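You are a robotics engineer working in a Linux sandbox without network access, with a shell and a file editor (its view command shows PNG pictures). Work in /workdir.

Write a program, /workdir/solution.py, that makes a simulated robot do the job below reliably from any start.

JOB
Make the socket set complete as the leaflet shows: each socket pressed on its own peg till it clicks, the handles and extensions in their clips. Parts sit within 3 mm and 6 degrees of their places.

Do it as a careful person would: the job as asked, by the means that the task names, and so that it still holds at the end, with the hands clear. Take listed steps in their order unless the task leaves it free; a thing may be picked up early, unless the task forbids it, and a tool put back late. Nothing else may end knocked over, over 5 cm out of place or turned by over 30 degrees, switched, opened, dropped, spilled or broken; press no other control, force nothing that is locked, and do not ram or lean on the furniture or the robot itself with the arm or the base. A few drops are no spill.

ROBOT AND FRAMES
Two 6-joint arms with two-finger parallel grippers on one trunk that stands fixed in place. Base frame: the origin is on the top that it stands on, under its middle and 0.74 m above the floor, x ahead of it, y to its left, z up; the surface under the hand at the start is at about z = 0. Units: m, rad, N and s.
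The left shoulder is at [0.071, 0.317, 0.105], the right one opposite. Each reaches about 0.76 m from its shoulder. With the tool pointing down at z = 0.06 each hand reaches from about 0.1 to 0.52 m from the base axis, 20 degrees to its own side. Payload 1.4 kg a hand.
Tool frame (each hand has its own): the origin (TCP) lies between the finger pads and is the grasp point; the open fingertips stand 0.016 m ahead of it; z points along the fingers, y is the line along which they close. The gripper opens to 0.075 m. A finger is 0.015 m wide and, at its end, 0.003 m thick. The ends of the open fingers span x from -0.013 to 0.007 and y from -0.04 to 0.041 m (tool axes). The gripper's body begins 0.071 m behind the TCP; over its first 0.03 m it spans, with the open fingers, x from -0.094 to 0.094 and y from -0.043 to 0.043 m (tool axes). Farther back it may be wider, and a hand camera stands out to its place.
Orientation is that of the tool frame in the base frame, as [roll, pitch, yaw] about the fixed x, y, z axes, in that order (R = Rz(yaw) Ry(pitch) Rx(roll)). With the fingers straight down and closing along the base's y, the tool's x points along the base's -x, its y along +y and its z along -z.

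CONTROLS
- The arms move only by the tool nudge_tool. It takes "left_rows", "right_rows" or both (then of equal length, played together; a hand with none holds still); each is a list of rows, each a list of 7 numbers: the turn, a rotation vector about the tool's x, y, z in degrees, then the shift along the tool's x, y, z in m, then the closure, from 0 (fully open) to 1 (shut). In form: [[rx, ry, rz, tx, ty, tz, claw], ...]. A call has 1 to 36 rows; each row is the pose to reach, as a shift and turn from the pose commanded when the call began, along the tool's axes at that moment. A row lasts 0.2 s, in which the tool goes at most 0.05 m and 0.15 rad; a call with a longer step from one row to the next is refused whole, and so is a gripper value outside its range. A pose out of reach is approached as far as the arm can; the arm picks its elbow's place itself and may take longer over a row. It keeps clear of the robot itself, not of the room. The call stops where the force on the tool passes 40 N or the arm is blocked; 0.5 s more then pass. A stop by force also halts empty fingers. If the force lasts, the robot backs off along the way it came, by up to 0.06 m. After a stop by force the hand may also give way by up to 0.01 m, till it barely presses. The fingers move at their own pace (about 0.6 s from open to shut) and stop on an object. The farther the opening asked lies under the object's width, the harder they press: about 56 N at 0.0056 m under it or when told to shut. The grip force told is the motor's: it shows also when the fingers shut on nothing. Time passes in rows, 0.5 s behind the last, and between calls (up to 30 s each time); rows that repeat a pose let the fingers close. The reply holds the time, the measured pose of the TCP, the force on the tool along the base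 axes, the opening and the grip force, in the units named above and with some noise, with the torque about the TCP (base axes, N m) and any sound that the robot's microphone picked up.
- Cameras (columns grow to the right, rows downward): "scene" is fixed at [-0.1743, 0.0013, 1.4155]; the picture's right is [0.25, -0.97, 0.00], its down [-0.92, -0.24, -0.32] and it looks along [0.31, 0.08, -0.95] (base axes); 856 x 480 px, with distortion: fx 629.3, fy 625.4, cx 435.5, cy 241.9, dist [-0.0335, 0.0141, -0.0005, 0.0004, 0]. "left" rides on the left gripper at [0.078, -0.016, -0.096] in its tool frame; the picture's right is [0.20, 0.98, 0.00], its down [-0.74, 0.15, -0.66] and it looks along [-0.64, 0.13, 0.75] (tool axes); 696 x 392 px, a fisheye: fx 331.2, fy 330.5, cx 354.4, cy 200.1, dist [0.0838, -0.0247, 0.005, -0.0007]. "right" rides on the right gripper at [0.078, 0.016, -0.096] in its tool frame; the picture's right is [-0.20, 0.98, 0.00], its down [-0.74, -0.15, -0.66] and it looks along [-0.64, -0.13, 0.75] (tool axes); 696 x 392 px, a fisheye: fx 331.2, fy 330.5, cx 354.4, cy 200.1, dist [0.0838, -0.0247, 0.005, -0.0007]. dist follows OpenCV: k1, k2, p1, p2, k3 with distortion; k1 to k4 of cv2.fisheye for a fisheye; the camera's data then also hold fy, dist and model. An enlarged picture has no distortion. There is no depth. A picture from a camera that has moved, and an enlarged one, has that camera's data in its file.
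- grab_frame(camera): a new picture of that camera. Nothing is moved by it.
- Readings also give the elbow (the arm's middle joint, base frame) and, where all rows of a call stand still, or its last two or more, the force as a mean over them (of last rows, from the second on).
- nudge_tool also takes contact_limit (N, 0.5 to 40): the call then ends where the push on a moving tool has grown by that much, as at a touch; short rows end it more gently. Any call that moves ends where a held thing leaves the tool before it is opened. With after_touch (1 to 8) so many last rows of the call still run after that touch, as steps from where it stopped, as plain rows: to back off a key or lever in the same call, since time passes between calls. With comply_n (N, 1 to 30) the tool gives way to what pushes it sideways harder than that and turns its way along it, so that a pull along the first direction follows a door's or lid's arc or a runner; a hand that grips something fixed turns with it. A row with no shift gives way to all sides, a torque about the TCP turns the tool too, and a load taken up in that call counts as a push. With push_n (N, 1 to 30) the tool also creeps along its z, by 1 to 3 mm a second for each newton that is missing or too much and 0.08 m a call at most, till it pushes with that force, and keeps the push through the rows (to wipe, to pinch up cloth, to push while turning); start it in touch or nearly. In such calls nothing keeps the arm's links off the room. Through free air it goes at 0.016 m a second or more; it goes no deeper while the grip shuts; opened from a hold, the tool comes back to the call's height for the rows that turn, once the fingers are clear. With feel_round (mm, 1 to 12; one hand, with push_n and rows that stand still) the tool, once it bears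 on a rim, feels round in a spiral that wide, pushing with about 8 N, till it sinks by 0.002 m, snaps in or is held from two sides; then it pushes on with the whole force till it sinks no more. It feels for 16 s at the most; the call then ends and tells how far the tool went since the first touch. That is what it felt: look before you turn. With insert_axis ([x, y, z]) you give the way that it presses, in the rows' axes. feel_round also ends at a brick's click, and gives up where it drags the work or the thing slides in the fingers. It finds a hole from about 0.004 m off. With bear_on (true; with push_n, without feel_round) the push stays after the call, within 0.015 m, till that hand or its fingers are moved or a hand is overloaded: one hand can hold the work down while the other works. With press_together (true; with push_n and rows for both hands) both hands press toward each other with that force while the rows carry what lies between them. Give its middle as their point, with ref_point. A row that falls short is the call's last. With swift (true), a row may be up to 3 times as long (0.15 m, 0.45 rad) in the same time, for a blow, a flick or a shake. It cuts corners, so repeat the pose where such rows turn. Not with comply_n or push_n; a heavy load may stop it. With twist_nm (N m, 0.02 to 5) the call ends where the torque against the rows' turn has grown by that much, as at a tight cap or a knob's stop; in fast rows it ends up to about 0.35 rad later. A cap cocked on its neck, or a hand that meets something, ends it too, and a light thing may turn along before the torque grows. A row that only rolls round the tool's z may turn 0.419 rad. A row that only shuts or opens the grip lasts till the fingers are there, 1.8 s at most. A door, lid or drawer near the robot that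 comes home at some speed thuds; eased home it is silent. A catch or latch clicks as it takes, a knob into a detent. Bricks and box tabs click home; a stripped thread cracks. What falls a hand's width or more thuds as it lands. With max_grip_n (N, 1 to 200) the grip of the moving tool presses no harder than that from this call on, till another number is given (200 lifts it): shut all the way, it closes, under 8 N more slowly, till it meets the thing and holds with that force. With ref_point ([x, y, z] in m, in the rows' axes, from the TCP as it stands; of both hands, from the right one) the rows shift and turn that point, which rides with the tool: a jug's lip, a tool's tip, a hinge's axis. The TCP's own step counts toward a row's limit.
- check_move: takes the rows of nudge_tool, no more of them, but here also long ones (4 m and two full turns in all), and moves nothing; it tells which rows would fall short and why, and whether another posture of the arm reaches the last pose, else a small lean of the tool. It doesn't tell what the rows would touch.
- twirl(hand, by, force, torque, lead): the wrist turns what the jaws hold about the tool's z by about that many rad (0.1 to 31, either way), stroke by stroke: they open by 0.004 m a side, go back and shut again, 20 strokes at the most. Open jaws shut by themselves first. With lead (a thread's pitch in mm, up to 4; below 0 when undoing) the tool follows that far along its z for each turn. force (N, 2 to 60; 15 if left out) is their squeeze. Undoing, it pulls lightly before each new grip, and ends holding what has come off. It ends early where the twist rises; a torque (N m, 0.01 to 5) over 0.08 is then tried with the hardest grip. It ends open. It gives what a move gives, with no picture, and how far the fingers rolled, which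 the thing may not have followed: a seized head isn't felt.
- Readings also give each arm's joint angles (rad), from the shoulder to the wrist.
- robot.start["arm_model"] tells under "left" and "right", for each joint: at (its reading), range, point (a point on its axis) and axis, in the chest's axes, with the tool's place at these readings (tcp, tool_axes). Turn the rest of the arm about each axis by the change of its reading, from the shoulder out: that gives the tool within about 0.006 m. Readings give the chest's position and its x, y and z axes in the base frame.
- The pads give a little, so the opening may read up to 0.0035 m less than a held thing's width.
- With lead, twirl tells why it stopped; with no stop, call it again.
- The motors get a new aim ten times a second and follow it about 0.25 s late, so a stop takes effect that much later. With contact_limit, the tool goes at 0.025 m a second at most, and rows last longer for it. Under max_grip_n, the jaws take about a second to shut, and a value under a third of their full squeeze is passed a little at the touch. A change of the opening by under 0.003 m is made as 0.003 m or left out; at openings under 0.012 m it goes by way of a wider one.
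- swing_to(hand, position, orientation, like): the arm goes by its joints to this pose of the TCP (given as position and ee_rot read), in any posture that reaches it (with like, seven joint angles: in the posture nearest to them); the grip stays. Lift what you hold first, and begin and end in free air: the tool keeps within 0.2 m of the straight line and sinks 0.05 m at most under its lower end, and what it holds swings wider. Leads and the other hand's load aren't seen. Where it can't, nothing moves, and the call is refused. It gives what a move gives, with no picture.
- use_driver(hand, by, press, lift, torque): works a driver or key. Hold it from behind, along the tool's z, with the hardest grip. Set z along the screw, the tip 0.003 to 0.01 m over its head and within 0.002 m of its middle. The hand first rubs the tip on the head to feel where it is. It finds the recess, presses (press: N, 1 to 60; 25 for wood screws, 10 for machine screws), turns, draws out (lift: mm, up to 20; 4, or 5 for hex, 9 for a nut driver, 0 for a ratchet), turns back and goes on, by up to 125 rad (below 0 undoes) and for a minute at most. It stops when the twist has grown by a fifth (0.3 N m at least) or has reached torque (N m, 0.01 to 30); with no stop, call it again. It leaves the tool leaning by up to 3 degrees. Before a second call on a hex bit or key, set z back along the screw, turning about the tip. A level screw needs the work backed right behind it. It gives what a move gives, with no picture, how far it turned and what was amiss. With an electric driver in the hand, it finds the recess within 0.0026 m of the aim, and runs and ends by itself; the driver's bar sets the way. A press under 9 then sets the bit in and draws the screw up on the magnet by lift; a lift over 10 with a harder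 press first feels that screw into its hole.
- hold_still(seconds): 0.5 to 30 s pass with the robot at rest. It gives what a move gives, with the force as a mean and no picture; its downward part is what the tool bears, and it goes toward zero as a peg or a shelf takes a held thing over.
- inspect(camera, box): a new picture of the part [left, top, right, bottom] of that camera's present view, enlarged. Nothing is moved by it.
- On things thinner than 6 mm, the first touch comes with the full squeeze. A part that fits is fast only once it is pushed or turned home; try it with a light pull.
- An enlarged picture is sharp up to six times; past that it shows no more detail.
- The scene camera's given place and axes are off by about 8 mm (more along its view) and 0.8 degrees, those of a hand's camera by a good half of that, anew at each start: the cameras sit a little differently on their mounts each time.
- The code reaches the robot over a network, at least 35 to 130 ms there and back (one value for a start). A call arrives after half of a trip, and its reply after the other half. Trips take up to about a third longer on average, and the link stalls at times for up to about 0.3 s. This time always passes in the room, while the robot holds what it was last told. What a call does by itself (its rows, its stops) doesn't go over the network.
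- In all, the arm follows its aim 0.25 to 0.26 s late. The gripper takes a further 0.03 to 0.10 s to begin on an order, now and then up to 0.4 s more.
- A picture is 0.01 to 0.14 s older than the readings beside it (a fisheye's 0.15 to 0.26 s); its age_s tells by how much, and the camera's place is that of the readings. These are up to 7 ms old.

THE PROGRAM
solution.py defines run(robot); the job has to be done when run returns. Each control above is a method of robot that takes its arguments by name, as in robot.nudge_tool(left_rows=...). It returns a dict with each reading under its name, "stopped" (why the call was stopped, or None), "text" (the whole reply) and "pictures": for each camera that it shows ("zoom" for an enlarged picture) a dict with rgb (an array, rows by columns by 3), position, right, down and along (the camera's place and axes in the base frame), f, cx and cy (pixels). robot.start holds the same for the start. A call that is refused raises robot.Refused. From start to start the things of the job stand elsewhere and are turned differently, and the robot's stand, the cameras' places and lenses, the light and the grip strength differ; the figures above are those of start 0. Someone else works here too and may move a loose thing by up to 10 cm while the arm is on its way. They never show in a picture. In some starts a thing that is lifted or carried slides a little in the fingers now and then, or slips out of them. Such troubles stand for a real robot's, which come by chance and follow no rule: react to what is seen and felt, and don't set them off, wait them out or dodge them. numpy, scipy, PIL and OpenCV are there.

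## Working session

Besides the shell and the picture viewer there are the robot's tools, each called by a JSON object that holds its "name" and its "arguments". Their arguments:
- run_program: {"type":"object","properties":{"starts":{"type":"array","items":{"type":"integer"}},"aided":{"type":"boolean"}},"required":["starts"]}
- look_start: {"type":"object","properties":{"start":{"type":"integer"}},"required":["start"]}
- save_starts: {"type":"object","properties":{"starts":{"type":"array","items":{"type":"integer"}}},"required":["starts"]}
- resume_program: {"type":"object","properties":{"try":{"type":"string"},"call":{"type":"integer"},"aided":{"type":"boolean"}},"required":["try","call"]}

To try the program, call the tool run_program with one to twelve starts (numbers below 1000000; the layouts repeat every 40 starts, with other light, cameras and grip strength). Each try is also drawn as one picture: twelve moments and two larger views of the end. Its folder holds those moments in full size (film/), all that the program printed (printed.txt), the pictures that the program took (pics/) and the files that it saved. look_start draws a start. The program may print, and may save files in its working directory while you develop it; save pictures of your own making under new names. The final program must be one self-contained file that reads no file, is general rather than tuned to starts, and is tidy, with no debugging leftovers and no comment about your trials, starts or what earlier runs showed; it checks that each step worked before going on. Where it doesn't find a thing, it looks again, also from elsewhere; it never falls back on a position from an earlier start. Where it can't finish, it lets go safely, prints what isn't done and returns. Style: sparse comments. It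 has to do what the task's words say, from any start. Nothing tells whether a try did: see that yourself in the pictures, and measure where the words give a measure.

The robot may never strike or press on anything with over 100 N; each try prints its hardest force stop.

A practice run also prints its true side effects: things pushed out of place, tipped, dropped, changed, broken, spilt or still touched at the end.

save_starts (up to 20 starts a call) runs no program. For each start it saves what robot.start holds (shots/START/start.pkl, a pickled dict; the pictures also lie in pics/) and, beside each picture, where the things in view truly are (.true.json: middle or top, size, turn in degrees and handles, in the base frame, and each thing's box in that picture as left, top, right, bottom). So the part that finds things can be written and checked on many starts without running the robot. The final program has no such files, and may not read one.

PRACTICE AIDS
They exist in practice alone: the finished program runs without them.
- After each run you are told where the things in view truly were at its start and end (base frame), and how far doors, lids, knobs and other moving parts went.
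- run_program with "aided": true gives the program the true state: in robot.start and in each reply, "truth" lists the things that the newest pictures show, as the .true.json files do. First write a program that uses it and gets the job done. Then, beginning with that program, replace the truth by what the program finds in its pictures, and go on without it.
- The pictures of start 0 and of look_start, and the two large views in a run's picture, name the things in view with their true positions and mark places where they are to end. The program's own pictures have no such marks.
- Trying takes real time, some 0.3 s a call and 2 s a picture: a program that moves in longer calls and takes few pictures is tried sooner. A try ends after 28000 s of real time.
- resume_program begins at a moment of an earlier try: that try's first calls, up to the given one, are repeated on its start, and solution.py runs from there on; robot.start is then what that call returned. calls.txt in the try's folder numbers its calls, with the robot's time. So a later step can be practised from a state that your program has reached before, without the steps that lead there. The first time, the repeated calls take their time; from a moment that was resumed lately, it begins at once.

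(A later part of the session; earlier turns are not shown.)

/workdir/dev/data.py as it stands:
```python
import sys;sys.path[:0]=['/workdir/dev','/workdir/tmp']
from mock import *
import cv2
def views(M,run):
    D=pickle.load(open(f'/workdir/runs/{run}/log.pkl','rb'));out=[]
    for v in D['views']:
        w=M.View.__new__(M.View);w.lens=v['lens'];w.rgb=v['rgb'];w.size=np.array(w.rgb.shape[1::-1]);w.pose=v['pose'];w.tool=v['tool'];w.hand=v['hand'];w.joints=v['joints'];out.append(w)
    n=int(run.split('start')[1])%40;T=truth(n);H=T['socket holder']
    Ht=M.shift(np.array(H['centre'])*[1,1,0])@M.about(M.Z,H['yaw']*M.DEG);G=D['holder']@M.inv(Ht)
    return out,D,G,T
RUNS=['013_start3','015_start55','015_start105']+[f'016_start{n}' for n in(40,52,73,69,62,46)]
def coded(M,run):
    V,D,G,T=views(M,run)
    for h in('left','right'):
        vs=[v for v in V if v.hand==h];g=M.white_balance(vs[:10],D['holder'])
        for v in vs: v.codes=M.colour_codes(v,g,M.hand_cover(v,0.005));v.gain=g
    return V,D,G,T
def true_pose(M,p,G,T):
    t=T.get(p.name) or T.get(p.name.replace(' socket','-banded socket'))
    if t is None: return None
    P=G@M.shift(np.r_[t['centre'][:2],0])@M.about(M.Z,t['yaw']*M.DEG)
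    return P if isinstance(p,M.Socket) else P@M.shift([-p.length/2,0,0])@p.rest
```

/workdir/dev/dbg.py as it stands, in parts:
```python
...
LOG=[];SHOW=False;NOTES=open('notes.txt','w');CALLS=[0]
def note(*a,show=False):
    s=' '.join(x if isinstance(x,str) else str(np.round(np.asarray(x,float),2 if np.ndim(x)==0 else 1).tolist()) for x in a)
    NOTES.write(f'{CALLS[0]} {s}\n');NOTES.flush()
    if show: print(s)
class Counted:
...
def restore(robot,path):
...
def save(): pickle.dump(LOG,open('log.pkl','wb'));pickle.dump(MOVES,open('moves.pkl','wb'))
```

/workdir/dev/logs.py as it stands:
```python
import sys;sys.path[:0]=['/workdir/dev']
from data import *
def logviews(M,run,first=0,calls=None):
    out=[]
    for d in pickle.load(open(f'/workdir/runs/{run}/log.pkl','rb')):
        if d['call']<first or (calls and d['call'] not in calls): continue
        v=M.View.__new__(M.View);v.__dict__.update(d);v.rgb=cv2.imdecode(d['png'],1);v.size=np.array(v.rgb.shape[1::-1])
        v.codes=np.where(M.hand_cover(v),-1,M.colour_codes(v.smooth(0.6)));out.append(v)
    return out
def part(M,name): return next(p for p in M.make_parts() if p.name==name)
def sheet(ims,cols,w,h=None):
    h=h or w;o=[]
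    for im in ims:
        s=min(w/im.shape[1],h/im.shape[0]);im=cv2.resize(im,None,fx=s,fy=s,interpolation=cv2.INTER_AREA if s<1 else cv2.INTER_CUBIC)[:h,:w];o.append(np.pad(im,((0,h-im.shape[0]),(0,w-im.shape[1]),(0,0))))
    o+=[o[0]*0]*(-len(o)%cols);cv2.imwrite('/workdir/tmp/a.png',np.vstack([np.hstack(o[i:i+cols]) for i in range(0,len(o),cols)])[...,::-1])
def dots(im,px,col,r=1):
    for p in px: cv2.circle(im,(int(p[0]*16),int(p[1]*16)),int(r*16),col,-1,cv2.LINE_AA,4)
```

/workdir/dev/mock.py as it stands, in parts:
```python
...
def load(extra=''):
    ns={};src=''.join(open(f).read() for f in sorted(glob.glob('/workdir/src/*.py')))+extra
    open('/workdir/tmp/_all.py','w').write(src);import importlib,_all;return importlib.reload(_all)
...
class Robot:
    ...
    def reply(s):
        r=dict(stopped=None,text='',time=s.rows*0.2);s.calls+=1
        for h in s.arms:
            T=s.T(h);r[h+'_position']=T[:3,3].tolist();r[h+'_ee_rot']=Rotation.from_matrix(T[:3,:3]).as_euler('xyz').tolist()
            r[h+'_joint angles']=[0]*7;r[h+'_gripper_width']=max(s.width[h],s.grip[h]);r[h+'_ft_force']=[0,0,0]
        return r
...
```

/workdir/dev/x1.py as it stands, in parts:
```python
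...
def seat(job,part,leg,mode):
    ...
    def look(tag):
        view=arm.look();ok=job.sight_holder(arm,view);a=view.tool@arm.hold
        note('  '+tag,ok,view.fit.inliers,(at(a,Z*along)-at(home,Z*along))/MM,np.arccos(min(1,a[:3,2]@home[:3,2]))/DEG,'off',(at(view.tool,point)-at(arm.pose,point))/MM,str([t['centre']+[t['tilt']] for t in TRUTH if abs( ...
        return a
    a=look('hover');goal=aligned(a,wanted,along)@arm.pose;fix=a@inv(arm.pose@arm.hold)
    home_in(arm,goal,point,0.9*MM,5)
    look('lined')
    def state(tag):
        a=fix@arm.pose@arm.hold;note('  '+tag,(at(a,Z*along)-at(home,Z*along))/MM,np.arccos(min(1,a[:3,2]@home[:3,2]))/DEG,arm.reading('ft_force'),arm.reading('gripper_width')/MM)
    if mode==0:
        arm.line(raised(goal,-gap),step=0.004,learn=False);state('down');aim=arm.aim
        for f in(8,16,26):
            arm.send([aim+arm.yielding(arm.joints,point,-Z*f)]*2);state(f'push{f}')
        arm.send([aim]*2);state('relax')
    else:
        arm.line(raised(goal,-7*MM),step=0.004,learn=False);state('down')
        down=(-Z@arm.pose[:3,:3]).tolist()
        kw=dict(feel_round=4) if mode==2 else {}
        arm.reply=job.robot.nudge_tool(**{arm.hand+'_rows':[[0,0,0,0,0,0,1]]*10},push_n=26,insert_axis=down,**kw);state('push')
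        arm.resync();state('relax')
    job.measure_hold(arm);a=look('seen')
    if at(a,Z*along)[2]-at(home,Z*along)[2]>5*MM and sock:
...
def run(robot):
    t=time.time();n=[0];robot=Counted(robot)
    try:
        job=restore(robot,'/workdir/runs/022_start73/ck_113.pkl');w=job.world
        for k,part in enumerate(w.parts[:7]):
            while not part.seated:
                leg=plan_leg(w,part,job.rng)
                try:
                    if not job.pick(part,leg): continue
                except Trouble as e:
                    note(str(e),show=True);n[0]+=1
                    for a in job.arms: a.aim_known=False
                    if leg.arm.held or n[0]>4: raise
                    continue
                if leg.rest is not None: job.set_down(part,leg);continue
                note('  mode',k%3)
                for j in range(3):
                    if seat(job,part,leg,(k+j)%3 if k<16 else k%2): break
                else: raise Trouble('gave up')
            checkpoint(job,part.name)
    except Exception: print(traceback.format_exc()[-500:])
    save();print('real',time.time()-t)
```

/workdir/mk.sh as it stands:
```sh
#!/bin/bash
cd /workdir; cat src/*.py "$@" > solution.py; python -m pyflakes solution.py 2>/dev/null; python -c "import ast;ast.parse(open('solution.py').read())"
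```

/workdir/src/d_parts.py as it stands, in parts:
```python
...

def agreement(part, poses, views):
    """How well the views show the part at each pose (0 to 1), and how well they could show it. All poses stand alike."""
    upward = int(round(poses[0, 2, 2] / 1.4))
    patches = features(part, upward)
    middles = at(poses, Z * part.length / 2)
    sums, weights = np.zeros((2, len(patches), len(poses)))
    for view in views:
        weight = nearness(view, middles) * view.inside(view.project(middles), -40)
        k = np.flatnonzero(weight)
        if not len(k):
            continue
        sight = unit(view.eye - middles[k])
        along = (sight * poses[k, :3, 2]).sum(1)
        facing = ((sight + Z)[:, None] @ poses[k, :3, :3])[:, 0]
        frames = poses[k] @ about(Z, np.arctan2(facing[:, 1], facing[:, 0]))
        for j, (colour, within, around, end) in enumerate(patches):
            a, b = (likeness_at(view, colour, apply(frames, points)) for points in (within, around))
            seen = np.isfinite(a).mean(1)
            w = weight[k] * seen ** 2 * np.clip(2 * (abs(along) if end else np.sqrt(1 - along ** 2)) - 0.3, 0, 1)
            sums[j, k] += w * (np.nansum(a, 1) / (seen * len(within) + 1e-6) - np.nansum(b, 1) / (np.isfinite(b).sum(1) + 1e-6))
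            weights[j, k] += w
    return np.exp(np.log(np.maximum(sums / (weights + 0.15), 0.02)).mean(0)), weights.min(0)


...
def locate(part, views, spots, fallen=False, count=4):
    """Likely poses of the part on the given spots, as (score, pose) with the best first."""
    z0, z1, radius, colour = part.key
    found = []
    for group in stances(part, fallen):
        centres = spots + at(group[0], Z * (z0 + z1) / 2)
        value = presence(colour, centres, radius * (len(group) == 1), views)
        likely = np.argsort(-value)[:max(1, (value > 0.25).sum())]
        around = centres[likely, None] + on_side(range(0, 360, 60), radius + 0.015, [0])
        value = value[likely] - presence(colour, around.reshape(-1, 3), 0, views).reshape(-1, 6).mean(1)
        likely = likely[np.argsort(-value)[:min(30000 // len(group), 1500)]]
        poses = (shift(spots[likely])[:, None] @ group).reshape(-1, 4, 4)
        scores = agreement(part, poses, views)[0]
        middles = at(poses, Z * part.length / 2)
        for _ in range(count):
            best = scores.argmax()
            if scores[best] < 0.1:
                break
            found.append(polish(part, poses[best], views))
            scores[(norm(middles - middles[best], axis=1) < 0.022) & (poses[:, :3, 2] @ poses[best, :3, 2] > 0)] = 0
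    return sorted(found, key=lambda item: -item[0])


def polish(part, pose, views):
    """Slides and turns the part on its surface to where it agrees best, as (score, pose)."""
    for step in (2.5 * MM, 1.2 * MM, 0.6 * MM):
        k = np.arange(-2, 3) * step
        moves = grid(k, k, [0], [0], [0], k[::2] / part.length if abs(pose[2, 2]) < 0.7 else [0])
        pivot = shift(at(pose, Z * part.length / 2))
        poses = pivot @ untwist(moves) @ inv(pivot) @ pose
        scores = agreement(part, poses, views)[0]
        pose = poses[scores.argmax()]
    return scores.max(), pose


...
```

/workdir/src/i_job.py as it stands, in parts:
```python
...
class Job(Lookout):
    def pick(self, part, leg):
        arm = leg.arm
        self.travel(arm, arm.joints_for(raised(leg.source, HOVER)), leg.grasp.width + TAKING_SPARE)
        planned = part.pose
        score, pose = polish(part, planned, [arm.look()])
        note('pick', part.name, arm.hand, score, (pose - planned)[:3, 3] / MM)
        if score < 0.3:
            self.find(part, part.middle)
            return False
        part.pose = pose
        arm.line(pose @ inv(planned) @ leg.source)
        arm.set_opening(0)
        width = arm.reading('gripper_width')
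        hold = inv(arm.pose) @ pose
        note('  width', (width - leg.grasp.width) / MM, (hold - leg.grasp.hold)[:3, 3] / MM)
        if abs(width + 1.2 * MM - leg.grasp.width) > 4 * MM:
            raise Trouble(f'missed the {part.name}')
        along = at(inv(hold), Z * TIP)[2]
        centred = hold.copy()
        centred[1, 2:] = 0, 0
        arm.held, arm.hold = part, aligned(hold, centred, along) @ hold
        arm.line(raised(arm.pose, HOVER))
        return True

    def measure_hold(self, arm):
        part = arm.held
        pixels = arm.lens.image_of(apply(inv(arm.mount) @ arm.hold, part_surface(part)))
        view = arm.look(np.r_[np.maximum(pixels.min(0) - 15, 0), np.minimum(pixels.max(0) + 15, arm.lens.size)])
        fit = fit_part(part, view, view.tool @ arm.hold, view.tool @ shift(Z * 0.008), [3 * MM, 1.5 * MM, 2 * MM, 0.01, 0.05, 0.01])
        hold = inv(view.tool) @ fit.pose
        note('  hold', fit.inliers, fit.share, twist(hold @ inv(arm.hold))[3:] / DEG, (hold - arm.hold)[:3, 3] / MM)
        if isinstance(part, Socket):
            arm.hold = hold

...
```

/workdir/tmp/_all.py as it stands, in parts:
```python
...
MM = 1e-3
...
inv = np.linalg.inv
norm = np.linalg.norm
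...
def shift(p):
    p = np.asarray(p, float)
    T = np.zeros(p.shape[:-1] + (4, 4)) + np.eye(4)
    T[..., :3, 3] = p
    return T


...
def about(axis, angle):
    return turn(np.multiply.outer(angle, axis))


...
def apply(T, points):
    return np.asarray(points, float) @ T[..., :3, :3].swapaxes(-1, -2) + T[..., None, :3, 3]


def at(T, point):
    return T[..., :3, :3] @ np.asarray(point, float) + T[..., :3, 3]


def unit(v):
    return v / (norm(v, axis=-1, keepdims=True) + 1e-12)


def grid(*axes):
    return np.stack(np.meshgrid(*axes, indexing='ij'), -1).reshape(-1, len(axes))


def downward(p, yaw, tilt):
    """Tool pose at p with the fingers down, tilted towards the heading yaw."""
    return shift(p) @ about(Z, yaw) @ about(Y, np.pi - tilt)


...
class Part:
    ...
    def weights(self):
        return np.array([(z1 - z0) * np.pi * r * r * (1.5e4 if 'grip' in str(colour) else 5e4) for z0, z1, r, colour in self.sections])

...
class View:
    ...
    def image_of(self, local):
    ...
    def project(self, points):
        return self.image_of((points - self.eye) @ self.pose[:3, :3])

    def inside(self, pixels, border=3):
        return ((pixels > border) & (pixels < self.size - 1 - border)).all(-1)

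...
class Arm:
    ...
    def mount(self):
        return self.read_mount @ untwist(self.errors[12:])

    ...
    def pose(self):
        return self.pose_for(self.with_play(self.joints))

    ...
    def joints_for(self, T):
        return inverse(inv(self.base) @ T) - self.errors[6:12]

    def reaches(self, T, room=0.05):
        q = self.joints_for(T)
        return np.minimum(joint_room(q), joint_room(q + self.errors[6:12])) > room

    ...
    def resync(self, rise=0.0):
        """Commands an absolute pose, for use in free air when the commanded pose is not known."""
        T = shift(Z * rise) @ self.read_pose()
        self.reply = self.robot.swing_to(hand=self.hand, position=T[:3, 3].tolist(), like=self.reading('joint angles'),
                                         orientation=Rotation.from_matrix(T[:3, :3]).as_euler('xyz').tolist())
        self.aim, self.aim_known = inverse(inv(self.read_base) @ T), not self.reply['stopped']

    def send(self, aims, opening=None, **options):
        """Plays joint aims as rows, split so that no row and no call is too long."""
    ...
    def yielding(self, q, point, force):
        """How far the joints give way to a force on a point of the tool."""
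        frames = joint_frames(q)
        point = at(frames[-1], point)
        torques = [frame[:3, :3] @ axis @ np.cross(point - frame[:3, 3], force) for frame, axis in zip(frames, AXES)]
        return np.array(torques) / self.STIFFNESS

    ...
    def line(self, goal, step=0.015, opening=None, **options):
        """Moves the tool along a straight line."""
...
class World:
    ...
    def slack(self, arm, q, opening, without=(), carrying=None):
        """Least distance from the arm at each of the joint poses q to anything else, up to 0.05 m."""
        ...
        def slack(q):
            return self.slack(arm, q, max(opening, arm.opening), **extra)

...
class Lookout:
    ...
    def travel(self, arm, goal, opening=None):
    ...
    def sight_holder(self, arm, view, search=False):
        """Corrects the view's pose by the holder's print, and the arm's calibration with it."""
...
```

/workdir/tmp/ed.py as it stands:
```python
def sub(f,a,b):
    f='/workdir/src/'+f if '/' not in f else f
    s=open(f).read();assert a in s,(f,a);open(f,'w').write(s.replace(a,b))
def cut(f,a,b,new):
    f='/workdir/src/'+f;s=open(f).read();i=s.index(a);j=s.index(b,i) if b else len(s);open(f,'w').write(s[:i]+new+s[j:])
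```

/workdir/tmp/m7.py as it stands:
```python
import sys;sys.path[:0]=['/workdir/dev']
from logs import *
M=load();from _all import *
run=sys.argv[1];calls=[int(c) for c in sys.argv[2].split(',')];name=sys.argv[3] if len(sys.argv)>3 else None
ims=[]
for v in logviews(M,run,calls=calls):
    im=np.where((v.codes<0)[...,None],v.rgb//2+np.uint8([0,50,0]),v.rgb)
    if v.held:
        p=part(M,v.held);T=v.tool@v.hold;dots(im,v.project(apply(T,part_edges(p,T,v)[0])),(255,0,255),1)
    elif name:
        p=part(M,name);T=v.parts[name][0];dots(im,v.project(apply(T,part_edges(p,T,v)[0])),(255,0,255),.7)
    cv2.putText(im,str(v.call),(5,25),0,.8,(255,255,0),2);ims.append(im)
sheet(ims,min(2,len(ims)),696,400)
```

View /workdir/tmp/a.png

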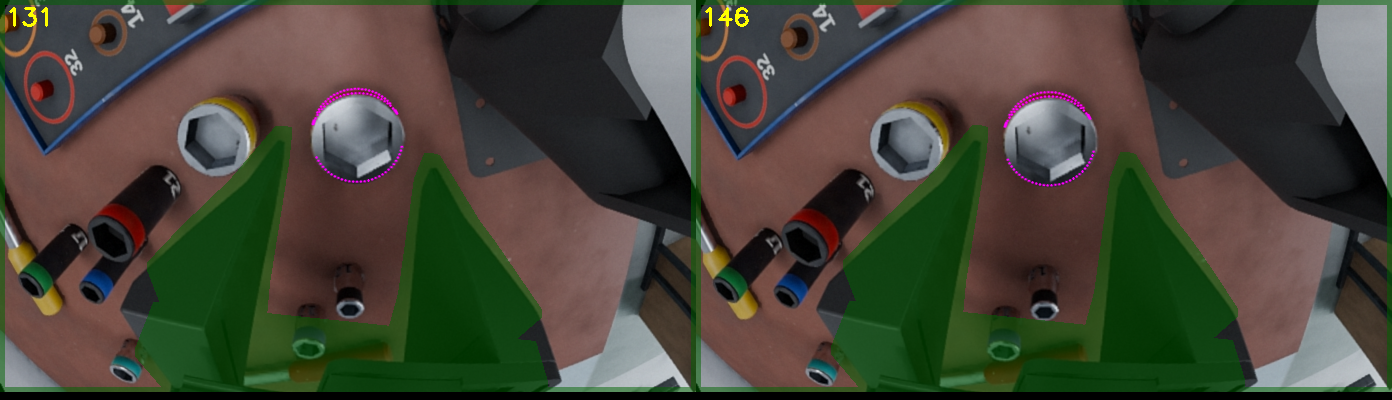

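```bash
cd /workdir && python - <<'E'
import sys;sys.path.insert(0,'tmp')
from ed import *
sub('d_parts.py','''def agreement(part, poses, views):
    """How well the views show the part at each pose (0 to 1), and how well they could show it. All poses stand alike."""''',
'''def agreement(part, poses, views, strict=True):
    """How well the views show the part at each pose, from 0 to 1. If strict, a patch out of sight counts against it."""''')
sub('d_parts.py',"    return np.exp(np.log(np.maximum(sums / (weights + 0.15), 0.02)).mean(0)), weights.min(0)",
"""    shares = np.ones_like(weights) if strict else np.minimum(weights, 0.5) ** 2 + 1e-9
    return np.exp(np.average(np.log(np.maximum(sums / (weights + 0.15), 0.02)), 0, shares))""")
sub('d_parts.py',"scores = agreement(part, poses, views)[0]\n        middles","scores = agreement(part, poses, views)\n        middles")
sub('d_parts.py',"def polish(part, pose, views):","def polish(part, pose, views, strict=True):")
sub('d_parts.py',"scores = agreement(part, poses, views)[0]","scores = agreement(part, poses, views, strict)")
sub('i_job.py',"[arm.look()])","[arm.look()], strict=False)")
sub('dev/x1.py',"            while not part.seated:\n","            for _ in range(6):\n                if part.seated: break\n")
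E
./mk.sh dev/dbg.py dev/x1.py
```

```text
(no output)
```

{"name": "resume_program", "arguments": {"try": "022_start73", "call": 113, "aided": true}}

```text
start 73: the program ran to its end; ended at 314 s after 92 calls; force stops 0; side effects: set socket24 is still touched; picture: runs/025_start73/film.png
truly, at the start (base frame, m): socket holder middle [0.267, 0.081, 0.018], turned -85.0 degrees; ratchet handle middle [0.305, 0.546, 0.017], turned 2.0 degrees; short extension middle [0.426, -0.207, 0.01], turned -97.0 degrees; long extension middle [0.312, -0.335, 0.009], turned 0.0 degrees; spinner handle middle [0.483, 0.327, 0.013], turned -108.0 degrees; red-banded socket middle [0.154, 0.337, 0.021], turned -78.0 degrees; orange-banded socket middle [0.115, -0.16, 0.021], turned 26.0 degrees; yellow-banded socket middle [0.221, 0.313, 0.021], turned 80.0 degrees; green-banded socket middle [0.281, -0.234, 0.021], turned 95.0 degrees; teal-banded socket middle [0.453, 0.485, 0.019], turned -106.0 degrees; blue-banded socket middle [0.178, -0.164, 0.019], turned -95.0 degrees; purple-banded socket middle [0.24, 0.48, 0.019], turned -5.0 degrees; pink-banded socket middle [0.371, -0.164, 0.019], turned 126.0 degrees; brown-banded socket middle [0.309, 0.415, 0.019], turned -20.0 degrees; white-banded socket middle [0.181, -0.256, 0.019], turned -55.0 degrees; black-banded socket middle [0.196, 0.447, 0.019], turned 127.0 degrees
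truly, at the end (base frame, m): socket holder middle [0.267, 0.081, 0.018], turned -85.0 degrees; ratchet handle middle [0.305, 0.546, 0.017], turned 2.0 degrees; long extension middle [0.312, -0.335, 0.009], turned 0.0 degrees; spinner handle middle [0.483, 0.327, 0.013], turned -108.0 degrees; red-banded socket middle [0.331, 0.238, 0.033], turned -72.0 degrees; orange-banded socket middle [0.336, 0.184, 0.033], turned 41.0 degrees; yellow-banded socket middle [0.34, 0.134, 0.033], turned -8.0 degrees; green-banded socket middle [0.345, 0.087, 0.033], turned 90.0 degrees; teal-banded socket middle [0.453, 0.485, 0.019], turned -106.0 degrees; blue-banded socket middle [0.178, -0.164, 0.019], turned -95.0 degrees; purple-banded socket middle [0.24, 0.48, 0.019], turned -5.0 degrees; pink-banded socket middle [0.371, -0.164, 0.019], turned 126.0 degrees; brown-banded socket middle [0.309, 0.415, 0.019], turned -20.0 degrees; white-banded socket middle [0.181, -0.256, 0.019], turned -55.0 degrees; black-banded socket middle [0.196, 0.447, 0.019], turned 127.0 degrees; grey-banded socket middle [0.275, -0.281, 0.019], turned 99.0 degrees
the left arm stopped: stopped in row 15 (left hand): the arm was blocked (arm near the robot's body); the commanded pose is now the measured one
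elding(arm.joints,point,-Z*f)]*2);state(f'push{f}')
    ~~~~~~~~^^^^^^^^^^^^^^^^^^^^^^^^^^^^^^^^^^^^^^^^^^^^^
  File "solution.py", line 1406, in _s
    try: _send(self,aims,opening,**o)
         ~~~~~^^^^^^^^^^^^^^^^^^^^^^^
  File "solution.py", line 765, in send
    raise Trouble(f'the {self.hand} arm stopped: {self.reply["stopped"] or "short of its aim"}')
<run_path>.Trouble: the right arm stopped: stopped in row 3 (right hand): the arm was blocked; the commanded pose is now the measured one

real 70.94089484214783
```

```bash
cd /workdir && cut -c1-260 runs/025_start73/notes.txt | head -120
```

```text
114     TEXT nudge_tool stopped in row 15 (left hand): the arm was blocked (arm near the robot's body); the commanded pose is now the measured one
114 the left arm stopped: stopped in row 15 (left hand): the arm was blocked (arm near the robot's body); the commanded pose is now the measured one
117 pick red socket left 0.43 [1.2, 1.3, 0.0]
119   width -1.76 [-1.8, 0.2, 0.1]
120   mode 0.0
122   hold 51.0 0.67 [-0.1, -1.0, -0.0] [-2.8, 1.0, -1.3]
123      in [0.1, 0.6, 1.1]
124   hover 1.0 301.0 [0.4, 0.3, 19.9] 0.59 off [-0.2, -0.3, -2.1] [[0.331, 0.236, 0.055, 1]]
125      in [0.3, 0.6, -1.5]
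126   lined 1.0 301.0 [-0.2, 0.4, 17.4] 0.5 off [-0.8, -0.3, -1.2] [[0.331, 0.237, 0.052, 1]]
127   down [0.9, 2.0, 5.2] 0.64 [-0.6, 1.1, 2.9] 42.8
128   push8 [1.2, 1.1, 1.9] 0.94 [0.1, 2.4, 11.7] 42.8
129     TEXT nudge_tool heard: snap
129   push16 [0.6, 1.5, -3.0] 1.11 [4.0, 2.6, 21.3] 42.8
130   push26 [-2.7, 1.6, -6.7] 1.47 [8.2, 4.7, 32.7] 42.8
131   relax [0.8, 1.7, -3.2] 1.45 [-2.1, -0.2, 0.0] 42.8
132   hold 50.0 0.66 [-0.2, -1.6, -0.1] [-0.4, 0.1, -0.2]
133   seen 1.0 286.0 [0.2, 1.2, -1.7] 0.74 off [-0.9, -1.3, -0.8] [[0.331, 0.238, 0.033, 0]]
136    truth [[0.331, 0.238, 0.033, 0]]
136 CHECKPOINT red socket 136
139 pick orange socket left 0.83 [1.2, -3.1, 0.0]
141   width -1.8 [-4.1, -0.2, -0.2]
142   mode 1.0
144   hold 57.0 0.56 [-0.1, -2.6, 0.1] [2.0, 0.2, -1.6]
145      in [-1.2, 0.8, -1.1]
146   hover 1.0 588.0 [-2.5, 0.8, 21.5] 0.9 off [-0.9, -0.2, 1.8] [[0.334, 0.184, 0.05, 5]]
147      in [-1.9, -0.2, 0.4]
148      in [-1.0, 0.4, -1.5]
149      in [-0.7, 1.0, -0.2]
150      in [-0.1, 1.6, -1.5]
151      in [-0.5, -0.9, -0.7]
152   lined 1.0 593.0 [-0.1, -2.0, 16.4] 0.22 off [-0.5, -1.3, 0.6] [[0.336, 0.181, 0.047, 4]]
153   down [0.2, -0.2, 12.9] 0.3 [1.4, 0.4, 1.5] 40.1
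154     TEXT nudge_tool heard: snap
154   push [-0.0, -0.2, 1.8] 2.06 [-4.9, 5.9, 24.9] 40.1
155   relax [0.6, 0.2, 4.4] 2.52 [-3.5, 1.2, 1.7] 40.1
156   hold 57.0 0.54 [0.3, 5.2, -0.2] [2.2, 0.3, 1.6]
157   seen 1.0 583.0 [0.4, 0.7, 0.8] 2.82 off [-0.9, -0.9, 0.8] [[0.336, 0.184, 0.033, 2]]
160    truth [[0.336, 0.184, 0.034, 2]]
160 CHECKPOINT orange socket 160
162 pick yellow socket left 0.8 [0.6, -0.6, 0.0]
164   width -1.41 [0.2, 2.4, -1.7]
165   mode 2.0
167   hold 89.0 0.91 [-0.3, 1.2, 0.0] [1.5, 0.6, -1.2]
168      in [-0.4, -1.3, 2.0]
169      in [0.4, -2.0, 1.1]
170      in [0.3, -2.0, 0.7]
171   hover 1.0 638.0 [-0.3, -2.5, 21.6] 0.19 off [-0.6, -0.5, -0.1] [[0.34, 0.131, 0.054, 1]]
172      in [0.7, -1.0, 1.7]
173      in [0.2, -0.3, 0.6]
174   lined 1.0 637.0 [1.0, 0.6, 18.4] 0.29 off [0.1, 0.3, -0.4] [[0.341, 0.134, 0.051, 1]]
175   down [0.8, -0.6, 12.2] 0.38 [0.5, 1.0, 1.0] 36.5
176     TEXT nudge_tool the left tool went since the first touch: [0.0001, -0.0007, -0.0066] | heard: snap | stopped in row 10 (left hand): it sank and bears again, or is held from two sides; the commanded pose is now the measured one
176   push [1.3, -2.0, -0.5] 2.68 [-1.5, 0.9, -0.2] 36.3
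177   relax [1.0, -1.5, -0.4] 2.51 [0.3, -0.3, -0.3] 36.3
178   hold 69.0 0.68 [0.2, 1.5, -0.0] [-0.1, -0.1, 1.0]
179   seen 1.0 571.0 [1.8, -1.3, -0.6] 1.47 off [0.0, -0.0, 0.7] [[0.34, 0.134, 0.033, 1]]
182    truth [[0.34, 0.134, 0.033, 1]]
182 CHECKPOINT yellow socket 182
186 pick green socket right 0.75 [1.2, 3.1, 0.0]
188   width -1.02 [-0.5, 0.2, -1.7]
189   mode 0.0
191   hold 79.0 0.71 [-0.1, 3.1, 0.0] [-0.1, -1.0, 3.4]
192      in [-0.2, -2.8, -5.5]
193      in [0.8, -0.6, -3.6]
194      in [0.9, -0.1, -0.9]
195   hover 1.0 521.0 [-1.1, -0.9, 18.0] 0.45 off [-1.9, -0.7, -1.5] [[0.342, 0.083, 0.055, 3]]
196      in [-1.1, -0.2, -1.0]
197      in [-1.3, 0.5, -1.0]
198      in [1.7, -1.5, -1.1]
199      in [-0.4, -1.6, -1.1]
200      in [-0.1, -1.2, 2.3]
201   lined 1.0 519.0 [0.9, -0.7, 20.2] 0.18 off [-0.9, -0.0, -1.1] [[0.343, 0.083, 0.057, 3]]
202   down [1.0, 1.6, 8.2] 0.74 [0.7, -0.8, 1.0] 32.9
203   push8 [0.2, 3.0, -0.7] 0.66 [0.5, -1.5, 11.0] 32.9
204     TEXT nudge_tool heard: snap
204   push16 [0.3, 1.6, -8.7] 0.53 [0.7, 0.0, 20.9] 32.9
205     TEXT nudge_tool stopped in row 3 (right hand): the arm was blocked; the commanded pose is now the measured one
```

```bash
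cd /workdir && python - <<'E'
import sys;sys.path.insert(0,'tmp')
from ed import *
sub('dev/x1.py',"enumerate(w.parts[:7])","enumerate(w.parts[16:])")
sub('dev/x1.py',"(k+j)%3 if k<16 else k%2","0")
sub('dev/x1.py',"""            arm.send([aim+arm.yielding(arm.joints,point,-Z*f)]*2);state(f'push{f}')
""","""            try: arm.send([aim+arm.yielding(arm.joints,point,-Z*f)]*2)
            except Trouble: arm.resync();break
            state(f'push{f}')
            if 'snap' in arm.reply['text']: break
""")
sub('dev/x1.py',"<0.025 and 'holder' not in t['name']]))\n        return a","<0.025 and 'holder' not in t['name']]),(at(a,Z*part.length/2))/MM)\n        return a")
sub('dev/x1.py',"t['centre']+[t['tilt']] for t in TRUTH if abs(np.array(t['centre'][:2])-at(a","t['centre']+[t['tilt'],t['yaw']] for t in TRUTH if abs(np.array(t['centre'][:2])-at(a")
sub('i_job.py',"[3 * MM, 1.5 * MM, 2 * MM, 0.01, 0.05, 0.01]","[3 * MM, 1.5 * MM, 2 * MM, 0.01, 0.012, 0.01]")
E
./mk.sh dev/dbg.py dev/x1.py
```

```text
(no output)
```

{"name": "resume_program", "arguments": {"try": "022_start73", "call": 113, "aided": true}}

```text
start 73: the program ran to its end; ended at 233 s after 31 calls; force stops 0; side effects: none; picture: runs/026_start73/film.png
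truly, at the start (base frame, m): socket holder middle [0.267, 0.081, 0.018], turned -85.0 degrees; ratchet handle middle [0.305, 0.546, 0.017], turned 2.0 degrees; short extension middle [0.426, -0.207, 0.01], turned -97.0 degrees; long extension middle [0.312, -0.335, 0.009], turned 0.0 degrees; spinner handle middle [0.483, 0.327, 0.013], turned -108.0 degrees; red-banded socket middle [0.154, 0.337, 0.021], turned -78.0 degrees; orange-banded socket middle [0.115, -0.16, 0.021], turned 26.0 degrees; yellow-banded socket middle [0.221, 0.313, 0.021], turned 80.0 degrees; green-banded socket middle [0.281, -0.234, 0.021], turned 95.0 degrees; teal-banded socket middle [0.453, 0.485, 0.019], turned -106.0 degrees; blue-banded socket middle [0.178, -0.164, 0.019], turned -95.0 degrees; purple-banded socket middle [0.24, 0.48, 0.019], turned -5.0 degrees; pink-banded socket middle [0.371, -0.164, 0.019], turned 126.0 degrees; brown-banded socket middle [0.309, 0.415, 0.019], turned -20.0 degrees; white-banded socket middle [0.181, -0.256, 0.019], turned -55.0 degrees; black-banded socket middle [0.196, 0.447, 0.019], turned 127.0 degrees
truly, at the end (base frame, m): socket holder middle [0.267, 0.081, 0.018], turned -85.0 degrees; ratchet handle middle [0.222, 0.143, 0.04], turned -85.0 degrees; short extension middle [0.445, -0.214, 0.01], turned -101.0 degrees; long extension middle [0.312, -0.335, 0.009], turned 0.0 degrees; spinner handle middle [0.483, 0.327, 0.013], turned -108.0 degrees; red-banded socket middle [0.154, 0.337, 0.021], turned -78.0 degrees; orange-banded socket middle [0.115, -0.16, 0.021], turned 26.0 degrees; yellow-banded socket middle [0.221, 0.313, 0.021], turned 80.0 degrees; green-banded socket middle [0.281, -0.234, 0.021], turned 95.0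 degrees; teal-banded socket middle [0.453, 0.485, 0.019], turned -106.0 degrees; blue-banded socket middle [0.178, -0.164, 0.019], turned -95.0 degrees; purple-banded socket middle [0.24, 0.48, 0.019], turned -5.0 degrees; pink-banded socket middle [0.371, -0.164, 0.019], turned 126.0 degrees; brown-banded socket middle [0.309, 0.415, 0.019], turned -20.0 degrees; white-banded socket middle [0.181, -0.256, 0.019], turned -55.0 degrees; black-banded socket middle [0.196, 0.447, 0.019], turned 127.0 degrees
the right arm stopped: stopped in row 5 (right hand): the held thing left the tool; the commanded pose is now the measured one
 self.send(aims + aims[-1:], opening, **options)
    ~~~~~~~~~^^^^^^^^^^^^^^^^^^^^^^^^^^^^^^^^^^^^^^
  File "solution.py", line 1406, in _s
    try: _send(self,aims,opening,**o)
         ~~~~~^^^^^^^^^^^^^^^^^^^^^^^
  File "solution.py", line 765, in send
    raise Trouble(f'the {self.hand} arm stopped: {self.reply["stopped"] or "short of its aim"}')
<run_path>.Trouble: the right arm stopped: stopped in row 5 (right hand): the held thing left the tool; the commanded pose is now the measured one

real 23.169188261032104
```

```bash
cd /workdir && cut -c1-260 runs/026_start73/notes.txt | head -120
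```

```text
115 pick ratchet handle left 0.76 [6.8, -0.6, 0.0]
117   width 0.4 [1.7, 0.6, -0.4]
118   mode 0.0
120   hold 35.0 0.39 [-0.0, -0.0, -0.9] [0.0, -1.6, -3.1]
121      in [2.4, -5.3, -0.8]
122      in [1.7, -2.8, 0.1]
123      in [-0.3, -1.0, 0.6]
124   hover 1.0 671.0 [-1.5, -1.9, 28.3] 0.79 off [-0.8, -1.1, 0.8] [[0.222, 0.137, 0.061, 3, -84.0]] [227.7, 141.8, 54.3]
125      in [0.2, -4.3, -1.4]
126      in [-1.1, -1.6, -1.1]
127      in [0.1, -0.1, 0.2]
128   lined 1.0 656.0 [0.5, 0.2, 23.7] 0.49 off [-0.4, -0.8, 0.5] [[0.225, 0.139, 0.057, 3, -85.0]] [229.7, 143.9, 49.7]
129   down [0.0, 4.0, 5.6] 0.7 [-1.3, -2.1, 4.4] 14.4
130   push8 [0.5, 4.8, 5.7] 1.04 [0.0, -1.9, 15.6] 14.4
131   push16 [-1.2, 6.3, 4.3] 1.21 [-0.2, -4.2, 25.4] 14.4
132   push26 [-3.4, 7.2, -5.3] 1.08 [-2.5, -2.9, 31.5] 13.9
133   relax [-1.7, 4.2, -2.9] 0.17 [-2.7, 3.5, -1.6] 14.3
134   hold 34.0 0.4 [-0.0, -0.1, -1.3] [0.5, -2.0, -1.3]
135   seen 1.0 602.0 [-0.6, 5.6, -3.5] 0.57 off [0.2, 0.1, 0.1] [[0.222, 0.143, 0.04, 15, -85.0]] [228.6, 149.3, 22.5]
138    truth [[0.222, 0.143, 0.04, 15]]
138 CHECKPOINT ratchet handle 138
141 pick short extension right 0.85 [1.2, 1.9, 0.0]
143   width -1.2 [-1.0, -1.7, -1.7]
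144     TEXT nudge_tool stopped in row 5 (right hand): the held thing left the tool; the commanded pose is now the measured one
144 the right arm stopped: stopped in row 5 (right hand): the held thing left the tool; the commanded pose is now the measured one
```

```bash
cd /workdir && python tmp/m7.py 026_start73 115,120,128,134,138,141 'ratchet handle'
```

```text
(no output)
```

View /workdir/tmp/a.png

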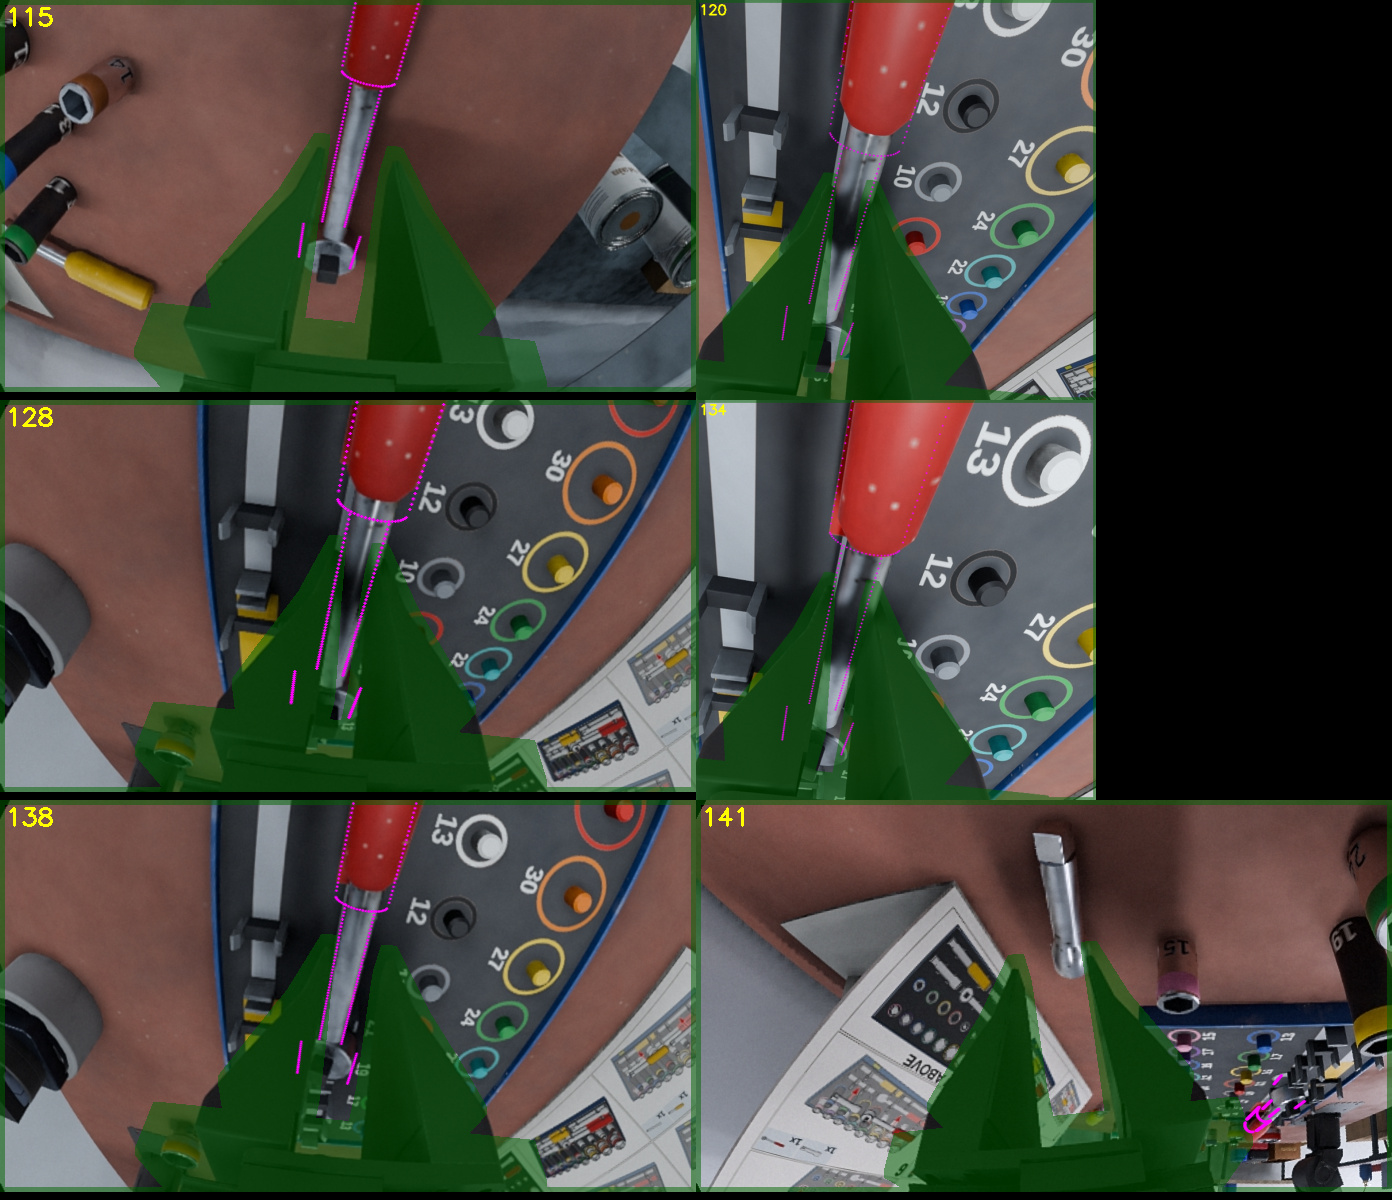

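```bash
cd /workdir && cat > dev/x4.py <<'E'
def closeup(job,point,direction,half):
    best=None
    for arm in job.arms:
        rng=job.rng;n=30000
        d=rng.uniform(0.11,0.2,n);eye=point+d[:,None]*unit(direction+rng.normal(0,0.08,(n,3)))
        R=downward(np.zeros((n,3)),rng.uniform(-np.pi,np.pi,n),rng.uniform(-0.3,1.0,n))@about(X,rng.normal(0,0.2,n))
        T=shift(eye-at(R,arm.mount[:3,3]))@R
        px=arm.lens.image_of(at(inv(T@arm.mount),point));tip=arm.lens.image_of(at(inv(arm.mount),Z*0.016))
        ok=arm.reaches(T,0.08)&arm.lens.inside(px,70)&((px[:,1]<tip[1]-60+0.5*np.maximum(abs(px[:,0]-tip[0])-90,0)))
        if not ok.any(): continue
        T,px,d,eye=T[ok],px[ok],d[ok],eye[ok];s=job.world.slack(arm,arm.joints_for(T),5*MM)
        cost=d*3+norm(unit(eye-point)-unit(direction),axis=1)+(s<0.012)*9;k=cost.argmin()
        if cost[k]<9 and(best is None or cost[k]<best[0]): best=(cost[k],arm,T[k])
    if best is None: note('none');return
    _,arm,T=best
    job.travel(arm,arm.joints_for(T),5*MM);v=arm.look();ok=job.sight_holder(arm,v);LOG[-1].update(pose=v.pose,tool=v.tool)
    c=v.project(point);r=half*v.lens['f']/norm(v.eye-point)
    z=arm.look(np.clip(np.r_[c-r*np.array([1.3,1]),c+r*np.array([1.3,1])],0,np.r_[v.size,v.size]))
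    LOG[-1]['pose']=v.pose@inv(v.read_pose)@z.read_pose;note('close',ok,at(inv(job.world.holder),v.eye)/MM,norm((z.read_pose-v.read_pose).ravel()))
def run(robot):
    robot=Counted(robot)
    try:
        job=restore(robot,'/workdir/runs/022_start73/ck_113.pkl');w=job.world;H=w.holder
        for a in job.arms: a.aim_known=False
        for p,d,h in [((-140,-60,22),(-1,0,.55),45),((-150,-60,22),(0,-1,.7),45),((-20,-60,22),(-1,0,.6),45),((0,-60,22),(0,-1,.7),55),((110,-60,22),(1,0,.6),45),((130,-60,22),(0,-1,.7),55),((60,-60,22),(0,-1,.7),55)]:
            try: closeup(job,at(H,np.array(p)*MM),H[:3,:3]@d,h*MM)
            except Trouble as e: note(str(e))
        for part in w.parts[16:]:
            side=np.cross(Z,part.pose[:3,2]);side*=-np.sign(side@(part.middle-[0.25,0,0]))
            try: closeup(job,part.middle,side+Z*.8,part.length*.45)
            except Trouble as e: note(str(e))
    except Exception: print(traceback.format_exc()[-500:])
    save()
E
./mk.sh dev/dbg.py dev/x4.py
```

```text
(no output)
```

{"name": "resume_program", "arguments": {"try": "022_start73", "call": 113, "aided": true}}

```text
start 73: the program ran to its end; ended at 309 s after 50 calls; force stops 0; side effects: none; picture: runs/027_start73/film.png
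truly, at the start (base frame, m): socket holder middle [0.267, 0.081, 0.018], turned -85.0 degrees; ratchet handle middle [0.305, 0.546, 0.017], turned 2.0 degrees; short extension middle [0.426, -0.207, 0.01], turned -97.0 degrees; long extension middle [0.312, -0.335, 0.009], turned 0.0 degrees; spinner handle middle [0.483, 0.327, 0.013], turned -108.0 degrees; red-banded socket middle [0.154, 0.337, 0.021], turned -78.0 degrees; orange-banded socket middle [0.115, -0.16, 0.021], turned 26.0 degrees; yellow-banded socket middle [0.221, 0.313, 0.021], turned 80.0 degrees; green-banded socket middle [0.281, -0.234, 0.021], turned 95.0 degrees; teal-banded socket middle [0.453, 0.485, 0.019], turned -106.0 degrees; blue-banded socket middle [0.178, -0.164, 0.019], turned -95.0 degrees; purple-banded socket middle [0.24, 0.48, 0.019], turned -5.0 degrees; pink-banded socket middle [0.371, -0.164, 0.019], turned 126.0 degrees; brown-banded socket middle [0.309, 0.415, 0.019], turned -20.0 degrees; white-banded socket middle [0.181, -0.256, 0.019], turned -55.0 degrees; black-banded socket middle [0.196, 0.447, 0.019], turned 127.0 degrees
truly, at the end (base frame, m): socket holder middle [0.267, 0.081, 0.018], turned -85.0 degrees; ratchet handle middle [0.305, 0.546, 0.017], turned 2.0 degrees; short extension middle [0.426, -0.207, 0.01], turned -97.0 degrees; long extension middle [0.312, -0.335, 0.009], turned 0.0 degrees; spinner handle middle [0.483, 0.327, 0.013], turned -108.0 degrees; red-banded socket middle [0.154, 0.337, 0.021], turned -78.0 degrees; orange-banded socket middle [0.115, -0.16, 0.021], turned 26.0 degrees; yellow-banded socket middle [0.221, 0.313, 0.021], turned 80.0 degrees; green-banded socket middle [0.281, -0.234, 0.021], turned 95.0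 degrees; teal-banded socket middle [0.453, 0.485, 0.019], turned -106.0 degrees; blue-banded socket middle [0.178, -0.164, 0.019], turned -95.0 degrees; purple-banded socket middle [0.24, 0.48, 0.019], turned -5.0 degrees; pink-banded socket middle [0.371, -0.164, 0.019], turned 126.0 degrees; brown-banded socket middle [0.309, 0.415, 0.019], turned -20.0 degrees; white-banded socket middle [0.181, -0.256, 0.019], turned -55.0 degrees; black-banded socket middle [0.196, 0.447, 0.019], turned 127.0 degrees
```

```bash
cd /workdir && cut -c1-200 runs/027_start73/notes.txt | head -40
```

```text
117 close 1.0 [-235.2, -55.7, 72.7] 0.0
120 close 1.0 [-139.9, -158.7, 88.8] 0.0
123 close 1.0 [-118.8, -62.7, 81.6] 0.0
126 close 1.0 [-2.0, -151.7, 89.8] 0.0
132 close 0.0 [207.3, -62.5, 78.1] 0.0
138 close 1.0 [133.4, -153.5, 86.3] 0.0
143 close 1.0 [61.5, -156.7, 89.6] 0.0
148 close 0.0 [-374.6, 68.7, 82.2] 0.0
153 close 1.0 [292.5, 48.5, 78.3] 0.0
158 close 1.0 [-261.9, 147.0, 96.2] 0.0
163 close 0.0 [335.0, 16.5, 79.5] 0.0
```

```bash
cd /workdir && cat > tmp/c1.py <<'E'
import sys;sys.path[:0]=['/workdir/dev']
from logs import *
M=load();from _all import *
V={v.call:v for v in logviews(M,'027_start73',calls=[int(c) for c in sys.argv[1].split(',')])}
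BOX=eval(open('/workdir/tmp/boxes.txt').read()) if len(sys.argv)>2 else []
ims=[]
for c,v in V.items():
    im=(255*(v.rgb/255.)**0.7).astype(np.uint8)
    for b in BOX:
        P=grid(b[:2],b[2:4],b[4:6])*MM;loc=apply(inv(v.pose)@v.holder,P)
        if loc[:,2].min()<0.03: continue
        px=v.project(apply(v.holder,P))
        for i in range(8):
            for k in(1,2,4):
                if not i&k: cv2.line(im,tuple((px[i]*16).astype(int)),tuple((px[i+k]*16).astype(int)),(255,0,255),1,cv2.LINE_AA,4)
    print(c,v.size);ims.append(im)
sheet(ims,2,int(ims[0].shape[1]),max(i.shape[0] for i in ims))
E
python tmp/c1.py 117,120,123,138
```

```text
117 [696 696]
120 [696 696]
123 [696 696]
138 [696 696]
```

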